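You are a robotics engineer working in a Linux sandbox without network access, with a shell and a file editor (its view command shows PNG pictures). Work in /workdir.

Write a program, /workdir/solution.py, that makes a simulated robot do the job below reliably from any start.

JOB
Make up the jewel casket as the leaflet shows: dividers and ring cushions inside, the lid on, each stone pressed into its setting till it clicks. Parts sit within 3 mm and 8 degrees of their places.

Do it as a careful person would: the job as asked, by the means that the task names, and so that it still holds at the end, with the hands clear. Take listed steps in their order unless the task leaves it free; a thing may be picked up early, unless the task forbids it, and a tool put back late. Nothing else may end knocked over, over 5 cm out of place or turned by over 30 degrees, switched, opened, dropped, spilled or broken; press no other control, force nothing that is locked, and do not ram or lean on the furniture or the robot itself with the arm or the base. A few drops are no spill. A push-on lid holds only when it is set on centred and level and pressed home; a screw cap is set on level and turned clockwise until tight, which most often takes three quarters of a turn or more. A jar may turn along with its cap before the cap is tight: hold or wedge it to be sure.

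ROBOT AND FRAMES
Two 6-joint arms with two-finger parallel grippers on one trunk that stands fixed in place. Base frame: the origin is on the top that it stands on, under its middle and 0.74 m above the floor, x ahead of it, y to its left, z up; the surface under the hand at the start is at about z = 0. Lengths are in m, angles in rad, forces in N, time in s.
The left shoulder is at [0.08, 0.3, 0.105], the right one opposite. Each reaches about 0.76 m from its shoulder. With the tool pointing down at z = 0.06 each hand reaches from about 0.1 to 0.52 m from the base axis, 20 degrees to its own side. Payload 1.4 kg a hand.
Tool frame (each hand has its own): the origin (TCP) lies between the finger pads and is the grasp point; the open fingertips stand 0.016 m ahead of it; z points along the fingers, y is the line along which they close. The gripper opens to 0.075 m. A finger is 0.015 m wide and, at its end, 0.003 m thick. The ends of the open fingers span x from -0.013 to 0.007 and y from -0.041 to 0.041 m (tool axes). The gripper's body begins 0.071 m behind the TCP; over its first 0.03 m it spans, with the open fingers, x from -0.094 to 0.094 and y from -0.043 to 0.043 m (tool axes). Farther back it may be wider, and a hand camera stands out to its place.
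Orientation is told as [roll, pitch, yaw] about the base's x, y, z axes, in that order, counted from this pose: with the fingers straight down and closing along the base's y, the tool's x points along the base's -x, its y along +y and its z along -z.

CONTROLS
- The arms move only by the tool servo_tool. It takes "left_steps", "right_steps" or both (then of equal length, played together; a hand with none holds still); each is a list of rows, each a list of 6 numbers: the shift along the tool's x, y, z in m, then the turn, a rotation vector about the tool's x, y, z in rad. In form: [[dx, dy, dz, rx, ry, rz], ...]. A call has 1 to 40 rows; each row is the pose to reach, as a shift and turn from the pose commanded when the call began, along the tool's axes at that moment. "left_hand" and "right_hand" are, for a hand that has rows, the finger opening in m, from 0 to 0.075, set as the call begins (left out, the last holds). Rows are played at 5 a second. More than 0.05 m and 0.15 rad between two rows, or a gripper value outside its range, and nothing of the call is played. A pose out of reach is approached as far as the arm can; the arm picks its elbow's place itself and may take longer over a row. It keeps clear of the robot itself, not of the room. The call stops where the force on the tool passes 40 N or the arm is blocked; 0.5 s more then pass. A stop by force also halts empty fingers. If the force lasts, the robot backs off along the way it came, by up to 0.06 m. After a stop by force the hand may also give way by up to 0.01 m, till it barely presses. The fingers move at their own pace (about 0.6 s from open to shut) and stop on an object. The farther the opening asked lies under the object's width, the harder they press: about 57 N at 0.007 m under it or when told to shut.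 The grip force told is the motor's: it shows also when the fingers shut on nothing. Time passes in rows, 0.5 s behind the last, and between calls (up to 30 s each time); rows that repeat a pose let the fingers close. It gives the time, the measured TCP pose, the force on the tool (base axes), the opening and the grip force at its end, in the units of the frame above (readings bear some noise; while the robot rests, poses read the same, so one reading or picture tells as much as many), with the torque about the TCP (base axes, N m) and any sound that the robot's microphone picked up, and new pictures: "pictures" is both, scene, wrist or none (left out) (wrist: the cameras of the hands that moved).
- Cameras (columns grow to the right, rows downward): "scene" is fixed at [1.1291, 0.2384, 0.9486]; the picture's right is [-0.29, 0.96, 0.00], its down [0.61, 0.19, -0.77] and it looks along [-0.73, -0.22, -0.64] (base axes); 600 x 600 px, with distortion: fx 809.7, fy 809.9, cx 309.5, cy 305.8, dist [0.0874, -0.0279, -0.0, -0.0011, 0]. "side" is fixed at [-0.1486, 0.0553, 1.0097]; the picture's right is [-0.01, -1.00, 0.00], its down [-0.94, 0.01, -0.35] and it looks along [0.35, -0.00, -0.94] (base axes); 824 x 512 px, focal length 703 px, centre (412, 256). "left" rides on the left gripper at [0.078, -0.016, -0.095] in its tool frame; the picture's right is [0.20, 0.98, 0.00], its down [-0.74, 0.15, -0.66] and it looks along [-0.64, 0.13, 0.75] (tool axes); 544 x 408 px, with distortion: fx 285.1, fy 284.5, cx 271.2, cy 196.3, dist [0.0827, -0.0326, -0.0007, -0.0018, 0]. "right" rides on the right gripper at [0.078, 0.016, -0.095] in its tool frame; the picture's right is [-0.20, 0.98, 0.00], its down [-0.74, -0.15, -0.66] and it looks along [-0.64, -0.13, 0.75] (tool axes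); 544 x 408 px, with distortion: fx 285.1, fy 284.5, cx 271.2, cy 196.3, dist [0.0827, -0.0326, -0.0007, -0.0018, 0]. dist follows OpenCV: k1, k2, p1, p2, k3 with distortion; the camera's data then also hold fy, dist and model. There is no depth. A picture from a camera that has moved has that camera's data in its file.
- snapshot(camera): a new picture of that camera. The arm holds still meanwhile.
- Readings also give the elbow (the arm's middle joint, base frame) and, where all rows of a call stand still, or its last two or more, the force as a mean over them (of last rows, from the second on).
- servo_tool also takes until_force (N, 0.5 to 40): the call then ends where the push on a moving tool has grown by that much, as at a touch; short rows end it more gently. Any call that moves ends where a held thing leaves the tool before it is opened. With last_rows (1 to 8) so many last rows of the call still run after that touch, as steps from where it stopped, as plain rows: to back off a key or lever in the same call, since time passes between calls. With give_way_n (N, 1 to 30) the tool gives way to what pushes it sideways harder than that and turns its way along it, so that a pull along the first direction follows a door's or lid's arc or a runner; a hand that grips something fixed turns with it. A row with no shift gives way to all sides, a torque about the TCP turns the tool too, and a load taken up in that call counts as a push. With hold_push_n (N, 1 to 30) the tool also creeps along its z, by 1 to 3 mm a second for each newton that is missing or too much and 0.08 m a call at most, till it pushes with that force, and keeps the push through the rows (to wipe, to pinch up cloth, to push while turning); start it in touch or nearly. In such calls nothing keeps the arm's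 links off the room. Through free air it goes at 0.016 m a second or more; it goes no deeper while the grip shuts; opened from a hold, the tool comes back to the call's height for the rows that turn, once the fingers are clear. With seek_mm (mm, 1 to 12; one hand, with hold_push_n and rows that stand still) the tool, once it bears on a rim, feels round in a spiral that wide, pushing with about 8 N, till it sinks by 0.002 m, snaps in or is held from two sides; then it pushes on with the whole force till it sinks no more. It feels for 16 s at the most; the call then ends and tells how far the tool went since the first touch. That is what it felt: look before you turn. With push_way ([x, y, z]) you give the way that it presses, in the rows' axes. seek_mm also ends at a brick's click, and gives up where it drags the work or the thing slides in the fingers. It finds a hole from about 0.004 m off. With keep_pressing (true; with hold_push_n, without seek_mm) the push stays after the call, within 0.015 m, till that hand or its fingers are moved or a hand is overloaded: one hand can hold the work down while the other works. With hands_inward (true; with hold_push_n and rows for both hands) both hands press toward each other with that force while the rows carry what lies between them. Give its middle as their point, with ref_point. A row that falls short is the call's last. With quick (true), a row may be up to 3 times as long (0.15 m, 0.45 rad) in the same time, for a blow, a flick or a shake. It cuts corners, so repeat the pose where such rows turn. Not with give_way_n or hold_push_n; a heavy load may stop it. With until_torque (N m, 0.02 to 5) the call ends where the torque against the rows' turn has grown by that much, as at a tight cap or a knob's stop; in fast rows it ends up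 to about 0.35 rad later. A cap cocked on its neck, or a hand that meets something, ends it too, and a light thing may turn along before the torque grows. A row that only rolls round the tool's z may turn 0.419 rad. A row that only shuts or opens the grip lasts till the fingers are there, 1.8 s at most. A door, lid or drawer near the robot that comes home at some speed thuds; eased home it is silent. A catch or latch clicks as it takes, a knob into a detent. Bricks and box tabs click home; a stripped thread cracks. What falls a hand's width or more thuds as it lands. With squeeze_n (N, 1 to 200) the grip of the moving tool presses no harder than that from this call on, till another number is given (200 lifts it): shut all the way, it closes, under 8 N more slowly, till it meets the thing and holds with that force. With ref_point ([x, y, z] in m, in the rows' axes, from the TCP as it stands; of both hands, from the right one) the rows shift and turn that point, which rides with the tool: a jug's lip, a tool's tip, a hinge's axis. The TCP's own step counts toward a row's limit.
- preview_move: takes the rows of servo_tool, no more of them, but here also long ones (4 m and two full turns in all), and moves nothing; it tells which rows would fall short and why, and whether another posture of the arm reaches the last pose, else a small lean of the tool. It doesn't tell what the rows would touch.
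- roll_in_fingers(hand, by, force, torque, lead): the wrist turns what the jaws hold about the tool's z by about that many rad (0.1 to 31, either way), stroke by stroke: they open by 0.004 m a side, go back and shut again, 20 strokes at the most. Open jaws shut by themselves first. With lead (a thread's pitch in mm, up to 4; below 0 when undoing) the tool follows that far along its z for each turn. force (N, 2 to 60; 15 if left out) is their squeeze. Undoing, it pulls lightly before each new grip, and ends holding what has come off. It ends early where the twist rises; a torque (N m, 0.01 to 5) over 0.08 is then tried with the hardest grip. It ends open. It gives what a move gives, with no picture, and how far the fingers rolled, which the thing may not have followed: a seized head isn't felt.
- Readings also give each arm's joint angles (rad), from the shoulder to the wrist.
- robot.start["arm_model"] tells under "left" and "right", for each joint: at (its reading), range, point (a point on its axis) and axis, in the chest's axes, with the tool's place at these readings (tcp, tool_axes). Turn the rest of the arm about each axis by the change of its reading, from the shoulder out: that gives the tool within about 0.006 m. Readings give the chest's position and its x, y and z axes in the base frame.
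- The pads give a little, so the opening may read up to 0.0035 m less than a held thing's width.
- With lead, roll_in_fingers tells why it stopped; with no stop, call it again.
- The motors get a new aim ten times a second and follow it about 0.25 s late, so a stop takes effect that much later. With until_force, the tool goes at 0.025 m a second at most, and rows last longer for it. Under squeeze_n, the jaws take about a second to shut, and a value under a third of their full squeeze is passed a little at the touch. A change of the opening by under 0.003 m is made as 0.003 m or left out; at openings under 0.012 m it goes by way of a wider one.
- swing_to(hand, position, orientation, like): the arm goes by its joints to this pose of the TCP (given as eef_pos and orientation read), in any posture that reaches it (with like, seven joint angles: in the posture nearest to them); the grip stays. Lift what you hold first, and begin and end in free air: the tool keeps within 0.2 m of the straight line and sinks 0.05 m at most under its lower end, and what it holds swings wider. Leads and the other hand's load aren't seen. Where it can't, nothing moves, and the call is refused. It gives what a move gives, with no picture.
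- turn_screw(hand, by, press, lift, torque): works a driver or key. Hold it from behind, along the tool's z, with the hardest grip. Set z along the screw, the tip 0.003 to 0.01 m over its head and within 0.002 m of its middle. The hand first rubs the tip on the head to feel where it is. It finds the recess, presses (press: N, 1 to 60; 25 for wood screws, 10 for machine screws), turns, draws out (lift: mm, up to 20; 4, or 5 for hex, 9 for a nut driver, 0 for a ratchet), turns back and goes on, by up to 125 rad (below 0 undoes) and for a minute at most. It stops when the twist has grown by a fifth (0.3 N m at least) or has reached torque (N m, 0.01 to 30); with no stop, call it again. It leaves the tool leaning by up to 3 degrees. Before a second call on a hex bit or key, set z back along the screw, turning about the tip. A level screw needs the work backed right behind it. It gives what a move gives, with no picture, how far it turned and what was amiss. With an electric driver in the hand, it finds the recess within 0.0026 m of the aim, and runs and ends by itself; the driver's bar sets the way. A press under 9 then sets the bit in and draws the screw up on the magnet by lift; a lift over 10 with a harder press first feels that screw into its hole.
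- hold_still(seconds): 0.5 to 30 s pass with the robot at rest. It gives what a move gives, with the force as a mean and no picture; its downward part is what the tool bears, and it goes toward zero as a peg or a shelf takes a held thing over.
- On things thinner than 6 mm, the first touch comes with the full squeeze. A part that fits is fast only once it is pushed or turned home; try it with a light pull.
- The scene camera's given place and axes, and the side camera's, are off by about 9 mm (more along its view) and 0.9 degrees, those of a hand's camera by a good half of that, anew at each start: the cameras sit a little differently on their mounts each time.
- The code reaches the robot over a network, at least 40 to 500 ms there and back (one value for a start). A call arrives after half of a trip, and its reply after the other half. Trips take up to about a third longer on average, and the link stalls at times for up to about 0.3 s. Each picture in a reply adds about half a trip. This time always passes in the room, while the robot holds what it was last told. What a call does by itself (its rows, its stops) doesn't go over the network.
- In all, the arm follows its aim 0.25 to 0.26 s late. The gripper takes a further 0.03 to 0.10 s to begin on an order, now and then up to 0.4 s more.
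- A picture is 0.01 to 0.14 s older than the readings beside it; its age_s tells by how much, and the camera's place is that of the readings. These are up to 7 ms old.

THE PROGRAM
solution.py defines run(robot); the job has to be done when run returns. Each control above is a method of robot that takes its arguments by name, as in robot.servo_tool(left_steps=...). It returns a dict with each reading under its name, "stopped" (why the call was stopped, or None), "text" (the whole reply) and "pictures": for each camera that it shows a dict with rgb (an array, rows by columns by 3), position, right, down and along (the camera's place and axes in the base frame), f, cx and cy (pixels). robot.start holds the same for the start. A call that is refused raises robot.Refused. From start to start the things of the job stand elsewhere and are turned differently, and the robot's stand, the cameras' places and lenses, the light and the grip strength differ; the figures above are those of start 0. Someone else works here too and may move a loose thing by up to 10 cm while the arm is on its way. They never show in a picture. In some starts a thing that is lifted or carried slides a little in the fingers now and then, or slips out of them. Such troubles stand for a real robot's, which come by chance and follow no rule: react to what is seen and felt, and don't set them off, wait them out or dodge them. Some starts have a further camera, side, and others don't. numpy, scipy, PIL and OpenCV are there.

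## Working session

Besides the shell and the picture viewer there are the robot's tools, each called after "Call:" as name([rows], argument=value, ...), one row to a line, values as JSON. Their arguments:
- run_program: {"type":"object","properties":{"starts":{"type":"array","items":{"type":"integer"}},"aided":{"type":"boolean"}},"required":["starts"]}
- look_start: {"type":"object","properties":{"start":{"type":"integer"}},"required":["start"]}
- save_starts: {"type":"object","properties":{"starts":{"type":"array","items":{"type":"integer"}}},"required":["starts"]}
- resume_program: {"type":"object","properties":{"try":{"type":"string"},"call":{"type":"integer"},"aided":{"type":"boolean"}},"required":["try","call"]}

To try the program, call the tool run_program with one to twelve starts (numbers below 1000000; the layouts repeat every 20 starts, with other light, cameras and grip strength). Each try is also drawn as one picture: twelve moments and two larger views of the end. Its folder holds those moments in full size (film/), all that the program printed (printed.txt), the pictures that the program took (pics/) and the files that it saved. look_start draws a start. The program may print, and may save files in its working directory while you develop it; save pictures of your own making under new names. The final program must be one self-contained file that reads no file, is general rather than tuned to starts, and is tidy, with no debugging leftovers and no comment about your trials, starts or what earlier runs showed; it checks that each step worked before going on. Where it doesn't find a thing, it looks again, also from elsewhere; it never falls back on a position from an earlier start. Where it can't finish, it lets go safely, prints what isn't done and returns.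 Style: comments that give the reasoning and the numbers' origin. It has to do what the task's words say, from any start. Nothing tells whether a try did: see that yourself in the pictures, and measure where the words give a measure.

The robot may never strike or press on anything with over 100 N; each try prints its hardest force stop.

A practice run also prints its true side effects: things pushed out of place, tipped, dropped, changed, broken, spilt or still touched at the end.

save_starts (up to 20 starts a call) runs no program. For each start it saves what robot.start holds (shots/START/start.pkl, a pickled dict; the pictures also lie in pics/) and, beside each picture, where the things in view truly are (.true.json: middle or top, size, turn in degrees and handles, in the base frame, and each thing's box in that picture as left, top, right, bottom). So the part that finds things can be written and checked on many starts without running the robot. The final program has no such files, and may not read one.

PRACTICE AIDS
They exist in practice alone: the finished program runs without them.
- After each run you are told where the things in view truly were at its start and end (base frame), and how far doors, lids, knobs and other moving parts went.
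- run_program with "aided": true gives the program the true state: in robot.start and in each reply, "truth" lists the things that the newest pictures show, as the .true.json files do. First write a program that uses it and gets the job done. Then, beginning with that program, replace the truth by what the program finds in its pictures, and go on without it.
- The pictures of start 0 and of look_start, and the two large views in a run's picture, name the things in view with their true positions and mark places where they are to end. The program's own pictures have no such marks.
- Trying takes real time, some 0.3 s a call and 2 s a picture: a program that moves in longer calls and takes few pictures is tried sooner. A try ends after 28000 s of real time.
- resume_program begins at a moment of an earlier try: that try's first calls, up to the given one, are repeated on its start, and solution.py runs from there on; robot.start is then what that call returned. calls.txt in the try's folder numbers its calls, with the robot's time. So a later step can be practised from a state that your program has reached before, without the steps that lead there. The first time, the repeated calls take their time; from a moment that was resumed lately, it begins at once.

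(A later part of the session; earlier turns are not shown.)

```bash
cd /workdir; cat src/60_bench.py src/70_planner.py
```

```text
# ---------------------------------------------------------------- the bench

class Bench:
    """What is known of the bench and the things on it, and the looking that keeps it known."""

    def __init__(self, robot):
        self.arms = [Arm(robot, 'right'), Arm(robot, 'left')]
        self.casket = np.eye(4)  # it has about 1 mm of play in its frame
        self.lid = None  # the part, once it is on the casket
        self.leaflet = None
        self.parts = []
        self.clips = []

    def loose(self, kind):
        return [part for part in self.parts if part.kind is kind and part.seat is None]

    def free_seats(self, kind):
        taken = [part.seat for part in self.parts if part.kind is kind]
        return [seat for seat in range(len(kind.seats)) if seat not in taken]

    def seat_pose(self, kind, seat):
        return (self.lid.place if kind in STONES else self.casket) @ kind.seats[seat]

    def missing(self, kind):
        return len(self.loose(kind)) < len(self.free_seats(kind))

    # ------------------------------------------------------------ what is in the way

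    def furniture(self):
        """The tall things. Until the leaflet is located, it counts as wide and near."""
        things = [box(self.arms[0].calibration.base, radius, None, 0, top)  # the robot's mast
                  for radius, top in ((50, 45), (40, 95), (22, 1000))]
        for arm in self.arms:
            things += [box(pose(arm.foot), 40, None, 0, 60), box(pose(arm.foot), 55, None, 60, 160)]
        place, half = (flat(0.135, 0), 300) if self.leaflet is None else (self.leaflet, 215)
        easel = place @ pose(turn=(0, LEAFLET_LEAN, 0)) @ pose((0.1, 0, 0))
        workbench = flat(0, 0.78)  # stands on the table, 0.27 m beyond the end of the mat
        return things + [box(easel, 102, half, -100, LEAFLET_LENGTH / MM),
                         box(workbench, 600, 200, 0, 165)]

    def floors(self):
        """The level tops that a part may rest on."""
        inside = (box(self.lid.place, 68, 46.65, -28, 8.5) if self.lid
                  else box(self.casket, 42, 64, 12, 16))
        return [TABLE_BOX, MAT_BOX, inside] + FRAME_BARS

    def walls(self):
        return four_walls(self.casket, 47, 69, 5, 46)

    def obstacles(self, but=None):
        """All that stands still, but for one part."""
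        parts = [part for part in self.parts if part is not but and part.hold is None]
        return (self.furniture() + self.floors() + self.walls() + self.clips
                + [obstacle for part in parts for obstacle in part.obstacles()])

    # ------------------------------------------------------------ moving the arms about

    def park(self, arm):
        """Brings an arm out to its own side, clear of the other one and of the workbench."""
        outward = 1 if arm.side == 'left' else -1
        aside = np.clip(0.5 - abs(arm.foot[1]), 0, 0.1) if arm.placed else 0.05
        place = tool_pose(arm.foot + (FREE_RADIUS, outward * aside, 0.16), outward * aside * 6)
        if length(arm.tool[:3, 3] - place[:3, 3]) > 0.03:
            arm.swing(arm.posture(place), self.furniture() if self.leaflet is not None else [])

    def make_way(self, arm):
        for other in self.arms:
            if other is not arm:
                self.park(other)

    def go(self, arm, target, **options):
        self.make_way(arm)
        arm.travel(target, self.furniture(), **options)

    # ------------------------------------------------------------ looking

    def look(self, arm):
        """Takes a picture and learns all that it can tell."""
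        view = arm.picture()
        clear = view
        if arm.load is not None:
            arm.load.place = arm.tool @ arm.load.hold
            clear = view.without([arm.load.corners], 8)
        self._track(arm, clear)
        view.camera = clear.camera
        if arm.load is not None:
            arm.load.place = arm.tool @ arm.load.hold
        self._follow_casket(clear)
        self._follow_parts(clear)
        return view

    def alone(self, part, view):
        """The view without the part's twins, whose patches of colour might merge with its own."""
        return view.without([other.corners for other in self.parts
                             if other.kind is part.kind and other is not part], 2)

    def locate(self, part, views):
        return part.locate([self.alone(part, view) for view in views], self.floors())

    def _track(self, arm, view):
        """Corrects the arm's calibration by the outlines of the mat and the frame. Two thirds of
        them usually match; if fewer do, the calibration may be worse than it believes."""
        untouched = all(part.seat is None and part.hold is None for part in self.parts)
        marks = [MAT, FRAME] + ([OPENING] + RIBS if untouched else [])
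        ahead = carry_twist(pose(-apply(arm.tool, (0, 0, 0.05))))[:3]

        def fit_within(doubt):
            pixels = np.sqrt(np.linalg.eigvalsh(ahead @ doubt @ ahead.T).max()) * view.focal[0] / 0.2
            reaches = [reach for reach in (20, 14, 10) if reach < 5 * pixels] + [6, 4, 3, 2, 2]
            return Fit([view], marks, np.eye(4), doubt, reaches, hidden_on_bench)

        fit = fit_within(arm.calibration.doubt(arm.angles))
        if fit.share < 0.6:
            wider = fit_within(arm.calibration.doubt(arm.angles) * 30)
            note('    wider', None, None, share=round(fit.share, 2), wider=round(wider.share, 2))  #D
            if wider.share > fit.share + 0.2:
                fit = wider
                arm.calibration.covariance *= 30
        before = arm.tool  #D
        if fit.count > 30 and fit.share > 0.3:
            arm.calibration.correct(arm.angles, fit)
            view.camera = arm.tool @ arm.mount
        note('    track', arm, before, n=fit.count, share=round(fit.share, 2))  #D

    def _follow_casket(self, view):
        """Fits the casket, or the lid on it, to this very view. What is left of the calibration's
        error then shifts hand and target alike."""
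        covariance = spread((MM, MM, 0.4 * MM), np.array([0.15, 0.15, 0.6]) * DEG)
        fitted = [part for part in self.parts if part.seat is not None]
        if length(view.eye) > 0.3:
            return
        if self.lid:
            stones = [part.corners for part in fitted if part.kind in STONES]
            guess = level(self.lid.place, LID.seats[0][2, 3])
            fit = Fit([view.without(stones, 2)], BEZELS, guess, covariance, (5, 3, 2, 2))
        else:
            fit = Fit([view], [OPENING] + RIBS, level(self.casket, 0), covariance, (5, 3, 2, 2),
                      hidden_on_bench)
        note('    casket', None, None, lid=bool(self.lid), n=fit.count, share=round(fit.share, 2), at=to_twist(fit.place) * np.r_[[1e3] * 3, [1 / DEG] * 3])  #D
        if fit.count < 40 or fit.share < 0.35:
            return
        if self.lid:
            self.lid.place = fit.place
        else:
            self.casket = fit.place
        for part in fitted:
            if part is not self.lid and (part.kind in STONES) == bool(self.lid):
                part.place = self.seat_pose(part.kind, part.seat)

    def _follow_parts(self, view):
        """Keeps the list of loose parts true, since someone may move them."""
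        floors, screens = self.floors(), self.walls() + self.furniture()
        for part in [part for part in self.parts if part.seat is None and part.hold is None]:
            if part.follow(view, floors):
                part.misses = 0
            elif part.share_in_sight(view, self.obstacles(part)) > 0.8:
                part.misses += 2 if length(part.middle - view.eye) < 0.22 else 1
                if part.misses >= 2:
                    note('    lost', None, None, kind=part.kind.name, at=part.middle * 1e3)  #D
                    self.parts.remove(part)
        spotted = [part for kind in [CUSHION] + STONES if self.free_seats(kind)
                   for part in spot_lumps(view, kind, floors)]
        if any(self.missing(kind) for kind in DIVIDERS):
            spotted += spot_dividers(view)
        if self.missing(LID):
            spotted += spot_lid(view)
        for part in spotted:
            hidden = any(screen.hides(part.middle, view.eye, 3 * MM) for screen in screens)
            if not hidden and not self._known(part, view) and part.confirm(view, floors):
                note('    new', None, None, kind=part.kind.name, at=part.middle * 1e3)  #D
                self._add(part)

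    def _known(self, part, view):
        """Whether what was spotted is a known part, or a mere reflection in a known stone."""
        ray = unit(part.middle - view.eye)
        return any(length(np.cross(other.middle - view.eye, ray))
                   < min(other.kind.radius, 0.02) + 5 * MM * (other.kind is part.kind)
                   for other in self.parts if other.kind is part.kind or other.kind in STONES)

    def _add(self, part):
        self.parts.append(part)
        if part.kind in DIVIDERS:  # it stands in two clips, which stay behind
            self.clips += [box(part.place @ flat(end * (part.kind.size[0] - 10 * MM), 0), 7, 8.5, 0, 8)
                           for end in (-1, 1)]

    # ------------------------------------------------------------ searching

    def _place(self, arm, view):
        """If a view shows the whole casket, the arm works in the bench frame from then on.
        Gives whether it does, and else where a part of the casket was glimpsed."""
        place, share = spot_casket(view, (0.3, 0))
        fit = Fit([view], [OPENING, FRAME], place, spread(0.01, 0.08), (14, 10, 7, 5, 3),
                  hidden_on_bench)
        if share > 0.6 and fit.share > 0.5:
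            middle = apply(fit.place, UP * 0.03)
            arm.calibration.base = inverse(flat(*middle[:2], 0, yaw_of(fit.place)))
            arm.placed = True
            view.camera = arm.tool @ arm.mount
            self._track(arm, view)
            arm.balance_colours(view)
        return arm.placed, [place[:3, 3]] if share > 0.15 else []

    def _find_casket(self, arm):
        """Looks for the casket, at first in the base frame."""
        # Both arms have to reach it, so it stands near the middle line, about 0.3 m ahead.
        guesses = ([apply(inverse(other.calibration.base), (0, 0, 0))
                    for other in self.arms if other.placed]
                   + [np.array([0.29, y, 0]) for y in (-0.07, 0.08, -0.22, 0.22)])
        for _ in range(9):
            angles = arm.aim_at(guesses.pop(0), 0.17) if guesses else None
            if angles is None:
                continue
            arm.swing(angles, [], gap=WIDE_OPEN)
            view = arm.picture()
            placed, hints = self._place(arm, view)
            if placed:
                return view
            guesses = hints + guesses
        raise Trouble(f'the {arm.side} camera did not find the casket')

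    def _viewpoints(self, interest):
        """Moves one hand at a time to where it shows the most of what is still unseen, and yields
        its arm. The interest is a function that gives a weight for each place on the table."""
        cells = np.array(list(itertools.product(np.arange(-0.28, 0.29, 0.02),
                                                np.arange(-0.54, 0.55, 0.02), [MAT_TOP])))
        furniture = self.furniture()
        weights = interest(cells) * np.all([thing.distance(cells) > 0 for thing in furniture], 0)
        options = []
        for arm in self.arms:
            view, hand = arm.blank_view(), arm.hand()
            for x, y, roll in itertools.product((-0.2, -0.13, -0.06, 0.02, 0.1),
                                                np.arange(-0.4, 0.41, 0.1), (-1.3, 0, 1.3)):
                aim = np.array([x, y, 0])
                angles = arm.aim_at(aim, 0.16, roll) if 0.13 < length(aim - arm.foot) < 0.46 else None
                if angles is None or clearance(arm.calibration.tool(angles), hand, furniture) < 0.02:
                    continue
                view.camera = arm.calibration.tool(angles) @ arm.mount
                around = view.project(cells) + np.array([(0, 0), (12, 0), (-12, 0), (0, 12)])[:, None]
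                seen = view.shows(around, 14).all(0) & (length(cells - view.eye) < 0.34)
                for screen in [CASKET_BOX] + furniture:
                    seen &= ~screen.hides(cells, view.eye, 8 * MM)
                options.append((arm, angles, seen))
        arm = None
        while options:
            gains = [weights[seen].sum() * (1.5 if other is arm else 1) for other, _, seen in options]
            arm, angles, seen = options.pop(int(np.argmax(gains)))
            weights = np.where(seen, weights * 0.1, weights)
            self.make_way(arm)
            arm.swing(angles, furniture, gap=WIDE_OPEN)
            yield arm

    def survey(self):
        """Locates the casket, the leaflet and, as far as possible, every part."""
        views = []
        for arm in self.arms:
            views.append(self._find_casket(arm))
            self.park(arm)
        stops = self._viewpoints(lambda cells: 0.05 + (np.abs(cells[:, :2]) < (0.2, 0.4)).all(1))
        for arm in itertools.islice(stops, 8):
            views.append(arm.picture())
            self._track(arm, views[-1])
        self.leaflet = spot_leaflet(views)
        for view in views:
            self._follow_parts(view)
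        for _ in range(10):
            if any(self.missing(kind) for kind in KIT):
                self.look(next(stops))

    def search(self, kind, near):
        """Looks for a part that is not where it was, from there outward. With others of its kind
        at hand, the search is only to learn whether it lies in their way, and ends sooner."""
        stops = self._viewpoints(lambda cells: 1 / (0.1 + length(cells - near)) ** 3)
        for count in range(20):
            if not self.missing(kind) or (self.loose(kind) and count >= 5):
                break
            self.look(next(stops))
        if not self.loose(kind):
            raise Trouble(f'no {kind.name} is to be seen')


# ---------------------------------------------------------------- choosing grips and places

MOST_LEAN = 43 * DEG  # beyond it, the gripper's body reaches as low as the fingertips
SPARES = (16 * MM, 7 * MM)  # how much wider than a part the fingers open: if there is room, if not
RELEASE = 6 * MM  # how much wider they open to let go
HOVER = 30 * MM  # the height over a part or a seat from which the hand takes its aim

Pick = collections.namedtuple('Pick', 'score arm tool width gap direct lean')
Put = collections.namedtuple('Put', 'tool seat turn')


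def lean_in(hold):
    """The angle between the fingers and the upright of the part that they hold."""
    return np.arccos(np.clip(-hold[..., 2, 2], -1, 1))


def release_height(kind, hold):
    """How high over its seat a part is let go. The fingers find no room beside a cushion, so
    they stay 2 mm over the dividers, and it falls the rest of the way."""
    tips = apply(inverse(hold), [(7 * MM, 0, FINGERTIP), (-5 * MM, 0, FINGERTIP)])[..., 2].min(-1)
    return (LONG_DIVIDER.size[2] + 2 * MM - tips) * (kind is CUSHION)


class Planner:
    """Chooses the arm, the grip and the place. A part that one grip cannot bring home, because it
    lies on its side or out of one arm's reach, is set down on the mat on its way."""

    def __init__(self, bench):
        self.bench = bench

    @staticmethod
    def rate(arm, tools, gap, lead, obstacles):
        """Rates tool poses up to 1, by the room that the joints and the hand have left, and
        as -inf where they have too little, there or a lead higher up."""
        scores = np.full(len(tools), -np.inf)
        index = np.flatnonzero(tools[:, 2, 2] < -np.cos(MOST_LEAN))
        if len(index):
            margins = np.minimum(*(arm.reach(raised(tools[index], up), gap)[1] for up in (0, lead)))
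            index, margins = index[margins > LIMIT_MARGIN], margins[margins > LIMIT_MARGIN]
        if len(index):
            hand = arm.hand(gap)
            tips = apply(tools[index], (0, 0, FINGERTIP))[:, 2].min()
            # Heights are known best, so the fingertips may come closer to what lies below them.
            below = clearance(tools[index], hand, [o for o in obstacles if o.top < tips], 2 * MM)
            beside = clearance(tools[index], hand, [o for o in obstacles if o.top >= tips], 8 * MM)
            quality = np.min([margins / 0.15, beside / (8 * MM), np.minimum(below / (2 * MM) + 0.2, 1)], 0)
            scores[index] = np.where(np.minimum(below, beside) > 0.8 * MM, quality, -np.inf)
        return scores

    def _rate_puts(self, arm, part, holds, widths):
        """Tool poses and their scores for each hold, free seat and turn of the part."""
        kind, bench = part.kind, self.bench
        seats = bench.free_seats(kind)
        goals = np.array([bench.seat_pose(kind, seat) for seat in seats])[:, None] @ kind.turns
        holds = holds[:, None, None]
        tools = raised(goals @ inverse(holds), release_height(kind, holds))
        scores = self.rate(arm, tools.reshape(-1, 4, 4), max(widths) + RELEASE, kind.lead,
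                           bench.obstacles(part)).reshape(tools.shape[:3])
        # The lid's pinch is weak against twisting, and the others' against a push from aside.
        scores[lean_in(holds[:, 0, 0]) > 25 * DEG] = -np.inf
        return tools, scores, seats

    def put(self, arm, part):
        """The best way to a seat with the part held as it is, or None."""
        if abs(part.hold[1, 2]) > np.sin(6 * DEG):
            return None
        tools, scores, seats = self._rate_puts(arm, part, part.hold[None], [arm.gap + MM])
        seat, turn = np.unravel_index(scores.argmax(), scores.shape[1:])
        if not np.isfinite(scores.max()):
            return None
        return Put(tools[0, seat, turn], seats[seat], part.kind.turns[turn])

    def prospects(self, part):
        """For each arm and grip, the score of the best way to a seat."""
        grips = part.kind.grips
        fine = [k for k, grip_ in enumerate(grips) if not grip_.rough and lean_in(grip_.pose) < 25 * DEG]
        holds = inverse(np.array([grips[k].pose for k in fine]))
        prospects = {arm: np.full(len(grips), -np.inf) for arm in self.bench.arms}
        for arm in self.bench.arms:
            scores = self._rate_puts(arm, part, holds, [grips[k].width for k in fine])[1]
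            prospects[arm][fine] = scores.max((1, 2))
        return prospects

    def pick(self, part, prospects, place=None, shunned=()):
        """The best way to take a part where it lies or would lie, or None. Ways like the shunned
        picks, which have failed, come last."""
        kind, obstacles = part.kind, self.bench.obstacles(part)
        place = part.place if place is None else place
        poses, widths, _, faults = (np.array(column) for column in zip(*kind.grips))
        picks = []
        for arm, spare, width in itertools.product(self.bench.arms, SPARES, set(widths)):
            if length(place[:3, 3] - arm.foot) > 0.62:
                continue
            own = np.tile(np.flatnonzero(widths == width), len(kind.turns))
            tools = place @ np.repeat(kind.turns, (widths == width).sum(), 0) @ poses[own]
            scores = self.rate(arm, tools, width + spare, 12 * MM, obstacles)
            direct = np.isfinite(prospects[arm][own])
            scores = np.where(direct, np.minimum(scores, prospects[arm][own]) + 3, scores)
            scores -= faults[own] + 0.3 * (spare < SPARES[0])
            scores -= 0.12 * np.minimum(angle_between(arm.tool, tools), 1)  # saves turning about
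            for failed in shunned:
                scores -= (failed.arm is arm) * (angle_between(failed.tool, tools) < 20 * DEG)
            k = scores.argmax()
            picks.append(Pick(scores[k], arm, tools[k], width, width + spare, direct[k],
                              lean_in(poses[own[k]])))
        best = max(picks, key=lambda pick: pick.score, default=None)
        return best if best and np.isfinite(best.score) else None

    def _free_spots(self, part, arms):
        """Places on the mat with room for a part, those that both arms reach easily first."""
        spots = np.array(list(itertools.product(np.arange(-0.1, 0.101, 0.02),
                                                np.arange(-0.28, 0.281, 0.02), [MAT_TOP + 5 * MM])))
        reach = length(part.kind.size[:2])
        room = np.min([obstacle.distance(spots) for obstacle in self.bench.obstacles(part)
                       if obstacle.top > MAT_TOP + MM], 0) - reach
        inside = (MAT_HALF - np.abs(spots[:, :2])).min(1) - reach
        strain = np.max([np.abs(length(spots - arm.foot) - 0.28) for arm in arms], 0)
        order = np.argsort(strain - 2 * np.minimum(room, 0.04))
        return [spots[k] * (1, 1, 0) for k in order if room[k] > 8 * MM and inside[k] > 0]

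    def stop(self, arm, part):
        """The tool pose at which to set the held part down so that its next grip is a better one.

        Let go with up to 32 degrees of tilt, a stone or cushion falls on its foot (it tips over at
        about 45). If the hand cannot lean far enough for that, the part is laid on its side.
        """
        kind, prospects = part.kind, self.prospects(part)
        finishers = [other for other in self.bench.arms if np.isfinite(prospects[other]).any()]
        pitches = np.arange(-42, 43, 3) * DEG
        tilts = tilt_of(np.array([tool_pose((0, 0, 0), 0, pitch) for pitch in pitches]) @ part.hold)
        costs = np.where(tilts < (32 if len(kind.rests) > 1 else 6) * DEG, tilts,
                         1 + np.abs(tilts - 90 * DEG) if len(kind.rests) > 1 else np.inf)
        turned = np.array([[tool_pose((0, 0, 0), yaw, pitch) for pitch in pitches]
                           for yaw in np.arange(0, 360, 20) * DEG]).reshape(-1, 4, 4)
        costs, held = np.tile(costs, len(turned) // len(pitches)), turned @ part.hold
        shifts = -apply(held, kind.middle)
        shifts[:, 2] = MAT_TOP - apply(held, kind.corners)[..., 2].min(1)
        helper = arm if arm in finishers or not finishers else finishers[0]
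        options, obstacles = [], self.bench.obstacles(part)
        for spot in self._free_spots(part, [arm, helper])[:40:2]:
            tools = pose(spot + shifts) @ turned
            scores = self.rate(arm, tools, arm.gap + RELEASE + MM, 8 * MM, obstacles) / 6 - costs
            for k in np.argsort(-scores)[:12:3]:
                if not np.isfinite(scores[k]):
                    break
                lying = tools[k] @ part.hold
                upright = costs[k] < 1
                rest = flat(*spot[:2], MAT_TOP, yaw_of(lying)) if upright else lying
                pick = self.pick(part, prospects, rest)
                if pick:
                    good = pick.direct if upright else pick.lean < 66 * DEG
                    options.append((scores[k] + good + 0.2 * min(pick.score - 3 * pick.direct, 0.5), tools[k]))
                    if good and upright and pick.score > 3.3 and scores[k] + costs.min() > -0.25:
                        return tools[k]
            if len(options) >= 24:
                break
        return max(options, key=lambda option: option[0])[1] if options else None

    def touch(self, arm, part, gap):
        """The tool pose that sets the fingertips on the middle of a seated part's top. On a divider
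        they stand crosswise, since they would slide off its edge otherwise."""
        top = apply(part.place, UP * part.kind.size[2])
        beside = part.place[:3, 0] * (0 if part.kind is CUSHION else 11 * MM)  # of the crossing
        tools = np.array([tool_pose(top + beside * side, yaw, pitch) for side in (-1, 1)
                          for yaw in np.arange(0, 360, 15) * DEG
                          for pitch in np.array([-12, -6, 0, 6, 12]) * DEG])
        tools = pose(tools[:, :3, 3] - apply(tools, (0, 0, FINGERTIP))) @ tools
        tools = raised(tools, top[2] - apply(tools, arm.hand(gap))[..., 2].min(1))
        others = [thing for thing in self.bench.obstacles(part) if thing.top > top[2] + 4 * MM]
        scores = self.rate(arm, tools, gap, 12 * MM, others) - angle_between(arm.tool, tools) / 4
        scores += np.minimum(np.abs(tools[:, :3, 1] @ part.place[:3, 0]), 0.75) * 2 * (part.kind is not CUSHION)
        scores -= length(tools[:, :3, 3] - arm.tool[:3, 3]) * 5
        if not np.isfinite(scores.max()):
            raise Trouble('the fingers cannot get at its top')
        return tools[scores.argmax()]

    def side_view(self, arm, part, eyes):
        """A tool pose from which the camera sees a part close, aslant, and from another side than
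        the given eyes do. Outlines from two sides tell how the part lies."""
        obstacles, others = self.bench.obstacles(), self.bench.obstacles(part)
        tools = np.array([pose(part.middle, UP * yaw) @ tool_pose((-back, 0, height), 0, pitch)
                          for yaw in np.arange(0, 360, 20) * DEG for back in (0, 0.035)
                          for height in (0.06, 0.085) for pitch in np.array([-20, 0, 20]) * DEG])
        scores = self.rate(arm, tools, WIDE_OPEN, 0, obstacles)
        scores[clearance(tools, arm.hand(), obstacles) < 0.012] = -np.inf
        view = arm.blank_view()
        for k in np.flatnonzero(np.isfinite(scores)):
            view.camera = tools[k] @ arm.mount
            sight = view.eye - part.middle
            apart = min([length(unit(sight) - unit(eye - part.middle)) for eye in eyes] + [0.85])
            scores[k] = (scores[k] / 2 + apart - abs(unit(sight)[2] - 0.68) - 3 * length(sight)
                         + 2 * part.share_in_sight(view, others))
        if not np.isfinite(scores.max()):
            raise Trouble(f'no camera gets near the {part.kind.name}')
        return tools[scores.argmax()]
```

```bash
cd /workdir; cat src/80_job.py; cat dev/full.py dev/logtail.py dev/build.sh
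```

```text
# ---------------------------------------------------------------- the job

ATTEMPTS = 7  # for each part
ALL_ROUND = [np.r_[way, 0] for radius in (1.2, 2.5) for way in oval(radius, radius, 8)[[0, 4, 2, 6, 1, 5, 3, 7]] * MM]


class Job:
    """Fits the parts one by one. Each is taken, brought to its seat, put in and checked."""

    def __init__(self, robot):
        self.bench = Bench(robot)
        self.planner = Planner(self.bench)
        self.last = None  # the part that was last worked on
        self.source = None  # the tool's pose when it was taken
        self.shunned = []

    def make_up(self):
        self.bench.survey()
        for kind in KIT:
            while self.bench.free_seats(kind):
                self._fit_one(kind)

    def _fit_one(self, kind):
        self.shunned, failures, stops = [], 0, 0
        while failures < ATTEMPTS and stops < ATTEMPTS:
            try:
                if failures:
                    self.free_hands()
                arm, part, direct = self._take(kind)
                if direct and self._bring_home(arm, part):
                    print(f'{kind.name}: fitted')
                    return
                stops += 1
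                self._set_down(arm, part)
            except Trouble as trouble:
                print(f'{kind.name}: {trouble}')
                failures += 1
        raise Trouble(f'the {kind.name} could not be fitted')

    # ------------------------------------------------------------ taking a part

    def _next_part(self, kind):
        near = np.zeros(3) if self.last is None else self.last.middle
        if self.bench.missing(kind):
            self.bench.search(kind, near)
        return min(self.bench.loose(kind), key=lambda part: part.tries + length(part.middle - near))

    def _take(self, kind):
        """Looks at a part from the side and then from over the grip, until the grip that is best
        for what the views show is the one that the hand is over. Then takes it."""
        bench, views = self.bench, []
        part = self.last = self._next_part(kind)
        note('take', None, None, kind=kind.name, at=part.middle * 1e3)  #D
        prospects = self.planner.prospects(part)
        arm = min(bench.arms, key=lambda arm: length(arm.foot - part.middle))
        for _ in range(7):
            pick = self.planner.pick(part, prospects, shunned=self.shunned)
            eyes = [view.eye for view in views]
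            if pick:
                arm, over = pick.arm, raised(pick.tool, HOVER)
                note('  pick', arm, over, score=round(pick.score, 2), lean=round(pick.lean / DEG), gap=pick.gap * 1e3, part=part)  #D
                if (len(views) > 1 and length(over[:3, 3] - arm.tool[:3, 3]) < 12 * MM
                        and angle_between(over, arm.tool) < 25 * DEG and abs(arm.gap - pick.gap) < 2.5 * MM):
                    self.shunned.append(pick)
                    return arm, part, self._grasp(pick, part) and pick.direct
                eyes.append(apply(over, arm.mount[:3, 3]))
            if pick and views:
                bench.go(arm, over, gap=pick.gap)
            else:
                bench.go(arm, self.planner.side_view(arm, part, eyes), gap=WIDE_OPEN)
            views.append(bench.look(arm))
            if part not in bench.parts:
                raise Trouble('it is no longer where it was')
            if not bench.locate(part, views[-3:]):
                views = views[-1:] if bench.locate(part, views[-1:]) else []
        part.tries += 1
        raise Trouble('no sure grip was found')

    def _grasp(self, pick, part):
        """Closes the fingers on a part and lifts it. Gives whether it lies flat between them."""
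        arm = pick.arm
        tolerance = np.array([1.5, 3, 1] if part.kind in STONES else [2.5, 4, 1.5]) * MM
        for height in (11, 7, 7, 7):  # the arm may overshoot, and can only go down exactly
            arm.move(raised(pick.tool, height * MM), stride=0.01)
            if arm.lower(pick.tool) > 1.5 * MM:
                raise Trouble('the fingers came down on something')
            if (np.abs(apply(inverse(arm.tool), pick.tool[:3, 3])) < tolerance).all():
                break
        # Closing centres the part between the pads; along them, it stays where it lay.
        offset = to_twist(inverse(arm.tool) @ pick.tool) * (1, 0, 1, 0, 1, 0)
        arm.set_gap(0, squeeze_n=part.kind.squeeze)
        note('  closed', arm, pick.tool, gap=round(arm.gap * 1e3, 1), width=pick.width * 1e3)  #D
        if arm.gap < 0.4 * pick.width:
            raise Trouble('the fingers closed on nothing')
        arm.load, arm.load_gap = part, arm.gap
        part.hold = from_twist(offset) @ inverse(pick.tool) @ part.place
        self.source = arm.tool
        self._check_hold(arm, part)  #D
        arm.move(raised(arm.tool, 20 * MM), stride=0.006)
        return arm.gap < pick.width + 0.5 * MM

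    def _check_hold(self, arm, part):
        """Looks, and compares the part in the fingers with how it was taken."""
        view = self.bench.look(arm)
        seen = part.in_hand(self.bench.alone(part, view), arm.tool)
        note('  hold', None, None, part=part, slid=None if seen is None else np.r_[(apply(seen, part.kind.middle) - apply(part.hold, part.kind.middle)) * 1e3, to_twist(seen @ inverse(part.hold))[3:] / DEG], gap=round(arm.gap * 1e3, 1))  #D
        if seen is not None and part.kind is LID:
            part.hold = seen

    def _let_go(self, arm):
        """Opens the fingers a little, and rises."""
        arm.ease()
        part = arm.unload()
        arm.set_gap(max(arm.gap + RELEASE + 4 * MM * (part.kind is CUSHION), 0.013), squeeze_n=200)
        arm.move(raised(arm.tool, HOVER), stride=0.008)

    def _set_down(self, arm, part):
        """Sets a part on a free place of the mat, to be taken anew; failing that, where it was."""
        for _ in range(3):
            tool = self.planner.stop(arm, part)
            on_mat = tool is not None
            tool = tool if on_mat else self.source
            note('set down', arm, tool, tilt=round(tilt_of(tool @ part.hold) / DEG), on_mat=on_mat)  #D
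            self.bench.go(arm, raised(tool, HOVER))
            self._check_hold(arm, part)
            others = [thing for other in self.bench.parts if other is not part for thing in other.obstacles()]
            if clearance(tool @ part.hold, part.kind.corners, others) > 2 * MM:
                break
        if on_mat:
            tool = raised(tool, MAT_TOP - apply(tool @ part.hold, part.kind.corners)[:, 2].min())
        arm.move(raised(tool, 9 * MM), stride=0.01)
        arm.lower(raised(tool, -MM))
        self._let_go(arm)
        if on_mat and tilt_of(part.place) < 40 * DEG:
            part.place = level(part.place, MAT_TOP)
        self.shunned = []
        self.bench.look(arm)

    def free_hands(self):
        """After trouble: gets rid of what is held without dropping it, and rises."""
        for arm in sorted(self.bench.arms, key=lambda arm: arm.load is None):
            arm.ease()
            if arm.load is not None:
                arm.rise()
                self._set_down(arm, arm.load)
            if arm.gap < 0.013:
                arm.set_gap(0.013, squeeze_n=200)
            arm.rise()

    # ------------------------------------------------------------ putting a part in

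    def _bring_home(self, arm, part):
        """Puts the held part into a seat, unless it needs another grip. Gives whether it did.
        A divider is tried more often, since it stands poorly outside its clips."""
        for _ in range(5 if part.kind in DIVIDERS else 2):
            put = self.planner.put(arm, part)
            if put is None:
                break
            try:
                self._put_in(arm, part, put)
                return True
            except Trouble as trouble:
                if arm.load is None:
                    raise
                print(f'{part.kind.name}: {trouble}')
                arm.ease()
                arm.rise()
        return False

    def _put_in(self, arm, part, put):
        kind, bench = part.kind, self.bench

        def tool_at(height, along=0.0, pitch=0.0):
            """The tool's pose with the part this far from its seat, by the newest view."""
            return (bench.seat_pose(kind, put.seat) @ put.turn
                    @ pose((along, 0, height), (0, pitch, 0)) @ inverse(part.hold))

        note('put', arm, put.tool, seat=put.seat)  #D
        drop = release_height(kind, part.hold)
        start = kind.lead + drop
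        bench.go(arm, tool_at(start + 0.025))
        self._check_hold(arm, part)
        arm.move(tool_at(start + 9 * MM), stride=0.008)
        self._check_hold(arm, part)
        if kind in DIVIDERS:
            self._slot_divider(arm, part, tool_at)
        elif kind is CUSHION:
            if arm.lower(tool_at(drop), ALL_ROUND) > 3 * MM:
                raise Trouble('it does not go in between the dividers')
        elif kind is LID:
            if arm.lower(tool_at(0), ALL_ROUND) > 2 * MM:
                raise Trouble('it does not go into the rim')
            for force in (6, 12, 12, 6):
                arm.creep(tool_at(0), force)
        else:
            self._snap_stone(arm, tool_at(0))
        note('  in', arm, tool_at(0))  #D
        self._let_go(arm)
        self._confirm(arm, part, put)

    def _slot_divider(self, arm, part, tool_at):
        """The divider is only 1 mm shorter than the casket, and the rim has no chamfer. So one end
        dips in first and is pushed to its wall; then the other end is sure to clear the rim.
        Further down, the ends find their slots between the ribs, again one after the other.
        Heights are counted from the seat: the rim is 30 mm over it, and the ribs 21.7 mm."""
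        dip = 2.5 * MM / part.kind.size[0]
        end = max((1, -1), key=lambda end: arm.reach(tool_at(33 * MM, 0, end * dip)[None])[1][0])
        across = tool_at(0)[:3, 1]
        feel = [across * shift * MM for shift in (1.2, -1.2, 2.4, -2.4)]
        if arm.lower(tool_at(29 * MM, -2.5 * MM * end, end * dip)) > 1.5 * MM:
            raise Trouble('it does not clear the rim')
        for along in (0, 2, 3.5, 3.5):
            arm.creep(tool_at(29 * MM, along * MM * end, end * dip))
            note('      wall', arm, tool_at(29 * MM, 0, end * dip))  #D
        if arm.lower(tool_at(25.5 * MM, 2 * MM * end, end * dip / 3)) > 1.5 * MM:
            raise Trouble('it does not clear the rim')
        # With that end at its wall, the divider is half a millimetre off the middle.
        shift = (inverse(tool_at(0) @ part.hold) @ arm.tool @ part.hold)[0, 3] - 0.5 * MM * end
        part.hold = part.hold @ pose((-shift, 0, 0))
        arm.ease()
        self.bench.look(arm)
        for height, pitch, push in ((20.5, end * dip * 0.8, 1), (16, 0, 1), (0, 0, 3)):
            if arm.lower(tool_at(height * MM, 0, pitch), feel, push) > 2 * MM:
                raise Trouble('it does not go into its slots')

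    def _snap_stone(self, arm, seated):
        """Lowers a stone into the mouth of its setting, 1.8 mm over the seat, and presses harder and
        harder until it clicks. The robot stops at 40 N."""
        arm.heard = ''
        arm.lower(raised(seated, 1.5 * MM))
        for aside in [np.zeros(3)] + ALL_ROUND[:8]:
            for force in (3, 8, 13, 18, 23, 28, 33):
                arm.creep(pose(aside) @ seated, force, RUBBING_LAG if force < 5 else MOST_LAG)
                note('      press', arm, seated, force=force, heard=arm.heard)  #D
                if 'snap' in arm.heard:
                    return
        raise Trouble('it does not click')

    def _confirm(self, arm, part, put):
        """Counts a part as fitted once touch or sight shows it in its seat."""
        kind, bench = part.kind, self.bench
        seat = bench.seat_pose(kind, put.seat) @ put.turn
        if kind in DIVIDERS or kind is CUSHION:
            part.place = seat
            excess = self._press_top(arm, part)
            note('  top', None, None, excess=round(excess * 1e3, 1))  #D
            if not -4 * MM < excess < 1.5 * MM:  # the arm's flex makes it read about 1 mm low
                raise Trouble(f'its top is {excess / MM:.0f} mm off')
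        elif kind is LID:
            view = bench.look(arm)
            if not part.locate([view], [box(seat, 1, 1, -1, 0)]):
                raise Trouble('it is not to be seen on the casket')
            note('  lid', None, None, off=to_twist(inverse(seat) @ part.place) * np.r_[[1e3] * 3, [1 / DEG] * 3])  #D
            if length(part.place[:3, 3] - seat[:3, 3]) > 2.5 * MM or angle_between(part.place, seat) > 2 * DEG:
                raise Trouble('it does not sit in the rim')
            bench.lid, seat = part, part.place
        part.seat, part.place = put.seat, seat
        if kind in STONES:
            view = bench.look(arm)
            note('  done', None, None, part=part)  #D
            if part.blob_in(view) is None:
                part.seat = None
                raise Trouble('it is not to be seen in its setting')

    def _press_top(self, arm, part):
        """Presses a part home with the fingertips. Gives how much higher than due its top is."""
        gap = 0.016 if part.kind is CUSHION else 0.0
        tool = self.planner.touch(arm, part, gap)
        arm.move(raised(tool, HOVER), stride=0.01, gap=gap)
        self.bench.look(arm)
        arm.move(raised(tool, 9 * MM), stride=0.01)
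        arm.lower(raised(tool, -5 * MM), push=3)
        excess = arm.tool[2, 3] - tool[2, 3]
        note('  touch', arm, tool, across=round(abs(tool[:3, 1] @ part.place[:3, 0]), 2))  #D
        arm.ease()
        arm.move(raised(arm.tool, HOVER), stride=0.01)
        return excess

    def undone(self):
        return [f'{len(self.bench.free_seats(kind))} x {kind.name}'
                for kind in KIT if self.bench.free_seats(kind)]


def run(robot):
    job = Job(robot)
    try:
        job.make_up()
    except (Trouble, robot.Refused) as trouble:
        print(f'Stopped, because {trouble}. Not fitted: {", ".join(job.undone())}.')
    try:
        job.free_hands()
        for arm in job.bench.arms:
            job.bench.park(arm)
    except (Trouble, robot.Refused) as trouble:
        print(f'The hands could not withdraw fully, because {trouble}.')
experiment=_run


import pickle, traceback, time
class Logged:
    def __init__(s,r): s.r=r; s.start=r.start; s.Refused=r.Refused; s.log=[('start',{},r.start,'')]; s.tag=''; s.truth=r.start.get('truth')
    def __getattr__(s,n):
        def f(**k):
            o=getattr(s.r,n)(**k); s.log.append((n,k,o,s.tag))
            if o.get('pictures') and 'truth' in o: s.truth=o['truth']
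            return o
        return f
np.set_printoptions(suppress=True,linewidth=200,precision=2)
def run(robot):
    global LOG
    LOG=Logged(robot); t=time.process_time()
    try: experiment(LOG)
    except Exception: print(traceback.format_exc()[-1500:])
    print('calls',len(LOG.log),'pics',sum(len(l[2].get('pictures') or ()) for l in LOG.log),'cpu %.0f'%(time.process_time()-t))
    pickle.dump(LOG.log,open('log.pkl','wb'))
#!/bin/bash
# usage: build.sh [dev tail file]; none -> final
cd /workdir
if [ -z "$1" ]; then cat src/[0-9]*.py | grep -v '  #D$' > solution.py; else cat src/[0-9]*.py dev/trace.py dev/$1.py > solution.py; fi
python3 -m py_compile solution.py && wc -l solution.py
```

```bash
cd /workdir; cat dev/trace.py dev/lg.py dev/ed.py dev/tr.sh dev/pics.py dev/dry.py dev/replay.py dev/snaps.py; ls runs
```

```text
import pickle, traceback, time
np.set_printoptions(suppress=True,linewidth=250,precision=1,floatmode='fixed')
class Logged:
    def __init__(s,r): s.r=r; s.start=r.start; s.Refused=r.Refused; s.log=[('start',{},r.start,'')]; s.tag=''; s.truth=r.start.get('truth'); s.origin=None
    def __getattr__(s,n):
        def f(**k):
            o=getattr(s.r,n)(**k); s.log.append((n,k,o,s.tag))
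            if o.get('pictures') and 'truth' in o: s.truth=o['truth']
            if o.get('stopped') or o.get('heard'): note('!!',None,None,stopped=o.get('stopped'),heard=o.get('heard'))
            return o
        return f
def note(tag,arm,target,**k):
    s='%4d %s'%(len(LOG.log)-1,tag)
    if arm is not None:
        t=arm.tool; s+=' %s d%s r%s'%(arm.side[0],(t[:3,3]-target[:3,3])*1e3,to_twist(t@inverse(target))[3:]/DEG)
        if tag.startswith('      '): s+=' F%s'%np.array(arm.reply[arm.side+'_ft_force'])
        else: s+=' at%s'%np.round(t[:3,3]*1e3).astype(int)
    p=k.pop('part',None)
    if p is not None:
        s+=' est%s y%.0f t%.0f'%(p.middle*1e3,yaw_of(p.place)/DEG,tilt_of(p.place)/DEG)
        T=[t for t in LOG.truth or [] if p.kind.name in t['name']]
        if T and LOG.origin is not None:
            t=min(T,key=lambda t:length(t['centre']-LOG.origin-p.middle)); s+=' true%s y%.0f t%.0f'%(np.round((t['centre']-LOG.origin)*1e3).astype(int),t['yaw'],t['tilt'])
    TRACE.write(s+''.join(' %s=%s'%i for i in k.items())+'\n'); TRACE.flush()
_print=print
def print(*a):
    note('** '+' '.join(map(str,a)),None,None)
    if 'fitted' not in str(a[0]) or 'Stopped' in str(a[0]): _print(len(LOG.log)-1,*a)
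_look=Bench.look
def _logged_look(s,arm):
    v=_look(s,arm); VIEWS[len(LOG.log)-1]=dict(side=arm.side,camera=v.camera,tool=arm.tool,gap=arm.gap,gain=arm.gain,parts=[(p.kind.name,p.place,p.hold,p.seat) for p in s.parts],casket=s.casket); return v
Bench.look=_logged_look
_run=run
def run(robot):
    global LOG,TRACE,VIEWS
    LOG=Logged(robot); t=time.process_time(); TRACE=open('trace.txt','w'); VIEWS={}
    L=[u for u in robot.start.get('truth') or [] if 'long' in u['name']]
    if L: LOG.origin=np.array(L[0]['centre'])+[.085,-.2,-.023]
    try: experiment(LOG)
    except Exception: _print(traceback.format_exc()[-1200:])
    _print('calls',len(LOG.log),'pics',sum(len(l[2].get('pictures') or ()) for l in LOG.log),'cpu %.0f'%(time.process_time()-t))
    import cv2
    for l in LOG.log:
        for h,p in (l[2].get('pictures') or {}).items(): p.pop('rgb',None) if h in('scene','side') else p.update(rgb=cv2.imencode('.png',p['rgb'])[1])
    pickle.dump((LOG.log,VIEWS,LOG.origin),open('log.pkl','wb'))
from common import *
def load_log(run):
    L,V,O=pickle.load(open(f'/workdir/runs/{run}/log.pkl','rb')); return L,V,O
def rgb(p): return cv2.imdecode(p['rgb'],1) if p['rgb'].ndim!=3 else p['rgb']
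def history(L,side):
    """per call: index, commanded joint angles, read joint angles"""
    st=L[0][2]; ch=Chain(st['arm_model'][side],np.array(st['chest position']))
    def read(o):
        rough=np.array(o[side+'_joint angles'])[JOINTS]; return ch.solve(readpose(o,side),rough)[0]
    q=read(st); C=ch.forward(q)[0]; out=[(0,q,q)]; qc=q
    for i,(n,k,o,_) in enumerate(L):
        if side+'_steps' not in k: continue
        C=C@from_twist(np.array(k[side+'_steps'][-1])); q=read(o)
        if o['stopped']: C=ch.forward(q)[0]
        qc=ch.solve(C,q)[0]; out.append((i,qc,q))
    return ch,out
KINDS={k.name:k for k in KIT}
def view_of(L,V,i):
    (h,p),=L[i][2]['pictures'].items(); p=dict(p,rgb=rgb(p)); d=V.get(i)
    v=View(p,d['gain'] if d else np.ones(3))
    if d:
        v.camera=d['camera']; v=v.without([apply(d['tool'],c) for c in [s.corners for s in finger_solids(d['gap'])]+[HAND_FACE]],3)
    return v
def truth(L,O,i,name=''):
    return [(t['name'],np.round((np.array(t['centre'])-O)*1e3).astype(int).tolist(),t['yaw'],t['tilt']) for t in L[i][2].get('truth',[]) if name in t['name']]
def sub(path, old, new):
    path='/workdir/src/'+[f for f in __import__('os').listdir('/workdir/src') if f.startswith(str(path))][0] if not str(path).startswith('/') else path
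    s=open(path).read()
    assert s.count(old)==1, (s.count(old), path, old[:70])
    open(path,'w').write(s.replace(old,new))
def between(path, start, end, new):
    """replace from start marker up to (not including) end marker"""
    path='/workdir/src/'+[f for f in __import__('os').listdir('/workdir/src') if f.startswith(str(path))][0] if not str(path).startswith('/') else path
    s=open(path).read()
    assert s.count(start)==1, (s.count(start), start)
    a=s.index(start); b=s.index(end,a+len(start)) if end else len(s)
    open(path,'w').write(s[:a]+new+s[b:])
#!/bin/bash
# tr.sh RUN [from to] [level]: level 0 = steps only, 1 = + looks, 2 = everything
f=/workdir/runs/$1/trace.txt; a=${2:-0}; b=${3:-99999}; l=${4:-0}
awk -v a=$a -v b=$b -v l=$l '{n=$1+0; if(n<a||n>b) next; s=substr($0,6); match(s,/^ */); d=RLENGTH; if(l==0&&d>=4) next; if(l==1&&(d>=6||s~/track|casket lid/)) next; print}' $f | sed 's/  */ /g; s/\[ /[/g; s/ aside=\[0.0 0.0 0.0\]//; s/stopped=None //' | cut -c1-190
from lg import *
# pics.py RUN cols scale crop(x0,y0,x1,y1|-) idx...   (believed parts drawn when env O=1)
L,V,O=load_log(sys.argv[1]);ims=[];s=float(sys.argv[3]);c=(0,0,544,408) if sys.argv[4]=='-' else eval(sys.argv[4])
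for i in map(int,sys.argv[5:]):
    v=view_of(L,V,i); items=[]
    if os.environ.get('O') and i in V: items=[([Solid(KINDS[n].corners,'')],p) for n,p,h,se in V[i]['parts']]
    ims.append(overlay(v,items,s,c,text=i))
mont(ims,'/workdir/tmp/m.png',int(sys.argv[2]))
# planner dry run on all layouts, from the true places
exec(open('/workdir/dev/common.py').read())
import json,time
def layout(n):
    st=pickle.load(open(f'/workdir/shots/{n}/start.pkl','rb')); T=[]
    for f in sorted(glob.glob(f'/workdir/shots/{n}/pics/*.true.json')):
        d=json.load(open(f)); d=d if isinstance(d,list) else d.get('things',d)
        for t in d:
            if not any(t['name']==u['name'] and t['centre']==u['centre'] for u in T): T.append(t)
    return st,T
class R: pass
def make(n,rng=None):
    st,T=layout(n); r=R(); r.start=st; B=Bench(r)
    o=np.array([t for t in T if 'long' in t['name']][0]['centre'])+[.085,-.2,-.023]
    for a in B.arms:
        a.calibration.base=pose(-o); a.placed=True
        if rng: a.calibration.state[6:12]=rng.normal(size=6)*np.array([.6,.9,.9,2.5,2,2.2])*DEG
    lf=[t for t in T if 'leaflet' in t['name']]
    B.leaflet=flat(lf[0]['centre'][0]-o[0]-.093,lf[0]['centre'][1]-o[1],0,(lf[0]['yaw']+90)*DEG) if lf else flat(.155,0)
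    for t in T:
        k=[k for k in KIT if k.name in t['name']]
        if not k: continue
        k=k[0]; c=np.array(t['centre'])-o; ti=t['tilt']*DEG; R0=flat(0,0,0,t['yaw']*DEG)
        if k in(CUSHION,LID) and ti>0:
            e=np.abs(c[:2])-MAT_HALF; d=np.eye(3)[e.argmax()]*np.sign(c[e.argmax()]); R0=pose(turn=np.cross(UP,d)*ti)@R0
        elif ti>0: R0=R0@pose(turn=(ti,0,0))
        P=pose(c)@R0@pose(-k.middle)
        if k.round and ti>0: P=P@flat(0,0,0,np.arctan2(P[2,1],P[2,0]))
        B._add((Panel if k.marks else Lump)(k,P))
    return B
def dry(n,rng=None):
    B=make(n,rng); P=Planner(B); out=[]; t0=time.time()
    for kind in KIT:
        for _ in range(len(B.loose(kind))):
            part=B.loose(kind)[0]; s=kind.name[:2]+':'
            for hop in range(5):
                pr=P.prospects(part); pk=P.pick(part,pr)
                if pk is None: s+='NOPICK'; break
                a=pk.arm; sv=P.side_view(a,part,[apply(raised(pk.tool,HOVER),a.mount[:3,3])])
                s+='%s%d%s(%.1f)'%(a.side[0],round(pk.lean/DEG),'' if sv is not None else '!sv',pk.score-3*pk.direct)
                part.hold=inverse(pk.tool)@part.place; a.reply=dict(a.reply); a.reply[a.side+'_finger_gap']=2*np.abs(apply(part.hold,kind.corners)[:,1]).max()-.0012 if kind is not LID else .0196
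                pt=P.put(a,part) if pk.direct else None
                if pt: part.seat=pt.seat; part.place=B.seat_pose(kind,pt.seat); part.hold=None; break
                if kind in DIVIDERS: s+='NOPUT'; break
                tl=P.stop(a,part)
                if tl is None: s+='NOSTOP'; break
                Q=tl@part.hold; part.hold=None; s+='>t%d>'%(tilt_of(Q)/DEG); m=apply(Q,kind.middle)
                if tilt_of(Q)<40*DEG: part.place=flat(m[0],m[1],MAT_TOP,yaw_of(Q))
                else:
                    ax=unit(np.cross(UP,Q[:3,2])); part.place=pose((m[0],m[1],MAT_TOP+kind.size[1]))@pose(turn=ax*(np.pi/2-tilt_of(Q)))@pose(-m)@Q
            if part.seat is None: part.hold=None; part.seat=B.free_seats(kind)[0]; part.place=B.seat_pose(kind,part.seat); s+='FAIL'
            if kind is LID: B.lid=part
            out.append(s)
    print(n,' '.join(o for o in out if 'ALL' in os.environ or not(o.count('(')==1 and o[4]=='0' and float(o[o.index('(')+1:o.index(')')])>.6)),'%.0fs'%(time.time()-t0),flush=True)
if __name__=='__main__':
    for n in (map(int,sys.argv[1:]) if len(sys.argv)>1 else range(20)): dry(n)
from lg import *
import common
class Fake:
    def __init__(s,L):
        s.L=L; s.start=dict(L[0][2]); s.start['pictures']={h:dict(p,rgb=rgb(p)) for h,p in s.start['pictures'].items() if 'rgb' in p}; s.i=0
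    def hold_still(s,**k): return s.L[s.i-1][2]
    def snapshot(s,camera): return {'pictures':{h:dict(p,rgb=rgb(p)) for h,p in s.L[s.i][2]['pictures'].items()}}
def replay(run,upto=10**9,show=None):
    """tracking only; yields (index, bench, arm, view) for each picture"""
    L,V,O=load_log(run); R=Fake(L); B=Bench(R); arms={a.side:a for a in B.arms}; B.L,B.V,B.O=L,V,O
    for i,(n,k,o,_) in enumerate(L):
        if i>upto: break
        R.i=i
        for h,a in arms.items():
            if h+'_steps' in k: a._take_in(o)
        if n=='snapshot':
            a=arms[k['camera']]
            held=[(KINDS[nm],ho) for nm,p,ho,se in V[i]['parts'] if ho is not None] if i in V else []
            a.load=held[0] if held else None
            if i in V and any(se is not None or ho is not None for nm,p,ho,se in V[i]['parts']) and not B.parts: B.parts=[Lump(CUSHION,np.eye(4))]; B.parts[0].seat=0
            v=a.picture()
            if held: v=v.without([apply(a.tool@held[0][1],held[0][0].corners)],8)
            if not a.placed:
                if not B._place(a,v)[0]: continue
            else: B._track(a,v)
            yield i,B,a,v
import sys,re,glob
for run in sys.argv[1:]:
  for f in sorted(glob.glob(f'/workdir/runs/{run}*/trace.txt')):
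    out=[];kind='';seq=[];slid=''
    for l in open(f):
        if ' take ' in l: kind=l.split('kind=')[1][:4]
        if '  hold' in l: slid=re.sub(r'\s+',' ',l.split('slid=')[1].split('gap')[0]).replace('[ ','[')
        if ' press ' in l:
            d=[float(x) for x in re.search(r'd\[(.*?)\]',l).group(1).split()]; F=float(re.search(r'F\[(.*?)\]',l).group(1).split()[2])
            seq.append((d,F,l.split('force=')[1].split()[0],'snap' in l,l.split()[2],l.split()[0]))
        elif seq and ('  in ' in l or '**' in l):
            s=seq[-1]; print(f.split('/')[3][4:],s[5],kind,s[4],'n=%d'%len(seq),'F=%s/%.0f'%(s[2],s[1]),'SNAP' if s[3] else 'none','first',seq[0][0],'last',s[0],slid); seq=[]
002_start2
003_start0
004_start0
005_start10
005_start15
005_start3
005_start4
005_start5
006_start3
007_start0
008_start8
009_start0
009_start10
009_start12
009_start4
010_start15
010_start19
010_start2
010_start5
010_start6
010_start7
011_start8
012_start0
012_start1
012_start2
012_start3
012_start4
012_start5
013_start0
013_start1
013_start2
013_start3
013_start4
013_start5
014_start0
```

```bash
cd /workdir; cat dev/selffit.py | head -60; cat dev/selfc.py; grep -n "\*\*" runs/013_start5/trace.txt | tail -12 | cut -c1-200
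```

```text
from lg import *
import re,collections
D=pickle.load(open('/workdir/runs/014_start0/prev.pkl','rb')); st=load_log('014_start0')[0][0][2]
CH={s:Chain(st['arm_model'][s],np.array(st['chest position'])) for s in('left','right')}
B=[];MARG=[];FREE=[];cnt=collections.Counter()
for side,q,t in D:
    m=re.search(r'\(row (\d+): (.*?); short by ([\d.]+) m and ([\d.]+) rad',t)
    if not m: cnt['free']+=1; FREE+=[(side,x) for x in q[::-1][:9:4]]; MARG+=[0]*len(q[::-1][:9:4]); continue
    k=int(m.group(1))-3; cnt[m.group(2)[:30]+('early' if k<1 else '')]+=1
    if 'meet' in m.group(2) and k>=2:
        s=float(m.group(3))/(.2/36); f=k-s; i=max(int(f),0); B.append((side,q[i]+(q[min(i+1,len(q)-1)]-q[i])*(f-i))); js=[j for j in (i-2,i-6) if j>=0]; FREE+=[(side,q[j]) for j in js]; MARG+=[(f-j)*5.5*.4 for j in js]
def experiment(robot):
    rng=np.random.default_rng(1); out=[]
    for side in ('right','left'):
        ch=Chain(robot.start['arm_model'][side],np.array(robot.start['chest position']))
        q0=np.array(robot.start[side+'_joint angles'])[JOINTS]; T0=ch.forward(q0)[0]; foot=ch.points[0]*(1,1,0)
        n=0
        while n<(420 if side=='right' else 120):
            az=rng.uniform(-1.5,1.9)*(1 if side=='right' else -1); roll=rng.uniform(-2.0,2.0); z=rng.uniform(.015,.17)
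            pitch=rng.choice([0,1,1])*rng.uniform(-.6,.6); lean=rng.choice([0,1])*rng.uniform(-.3,.3)
            u=np.array([np.cos(az),np.sin(az),0])
            rs=np.linspace(.23,.03,37)
            Ts=np.array([tool_pose(foot+u*r+UP*z,az+roll,pitch,lean) for r in rs])
            q,ok=ch.solve(Ts); ok&=ch.margin(q)>.01
            if not ok[0]: continue
            k=len(ok) if ok.all() else ok.argmin()
            if k<8: continue
            Ts=Ts[:k]; q=q[:k]
            mid=ch.forward(np.linspace(q0,q[0],4)[1:3])[0]
            rows=to_twist(inverse(T0)@np.concatenate([mid,Ts]))
            try: r=robot.r.preview_move(**{side+'_steps':rows.tolist()})
            except robot.Refused as e: _print('ref',e); n+=1; continue
            out.append((side,q,r['text'])); n+=1
            if n<4: _print(r.keys(),r['text'][:600])
    pickle.dump(out,open('prev.pkl','wb'))
551: 619 ** turquoise: the right arm cannot reach that far
566: 641 ** turquoise: the right arm cannot reach that far
589: 673 ** turquoise: no sure grip was found
635: 719 ** turquoise: fitted
649: 734 ** turquoise: the fingers came down on something
670: 762 ** turquoise: the right arm cannot reach that far
685: 781 ** turquoise: the right arm cannot reach that far
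700: 799 ** turquoise: the right arm cannot reach that far
715: 820 ** turquoise: the right arm cannot reach that far
721: 826 ** turquoise: the right arm cannot reach that far
727: 834 ** turquoise: the right arm cannot reach that far
728: 834 ** Stopped, because the turquoise could not be fitted. Not fitted: 1 x turquoise, 2 x carnelian, 2 x lapis, 1 x amethyst.
```

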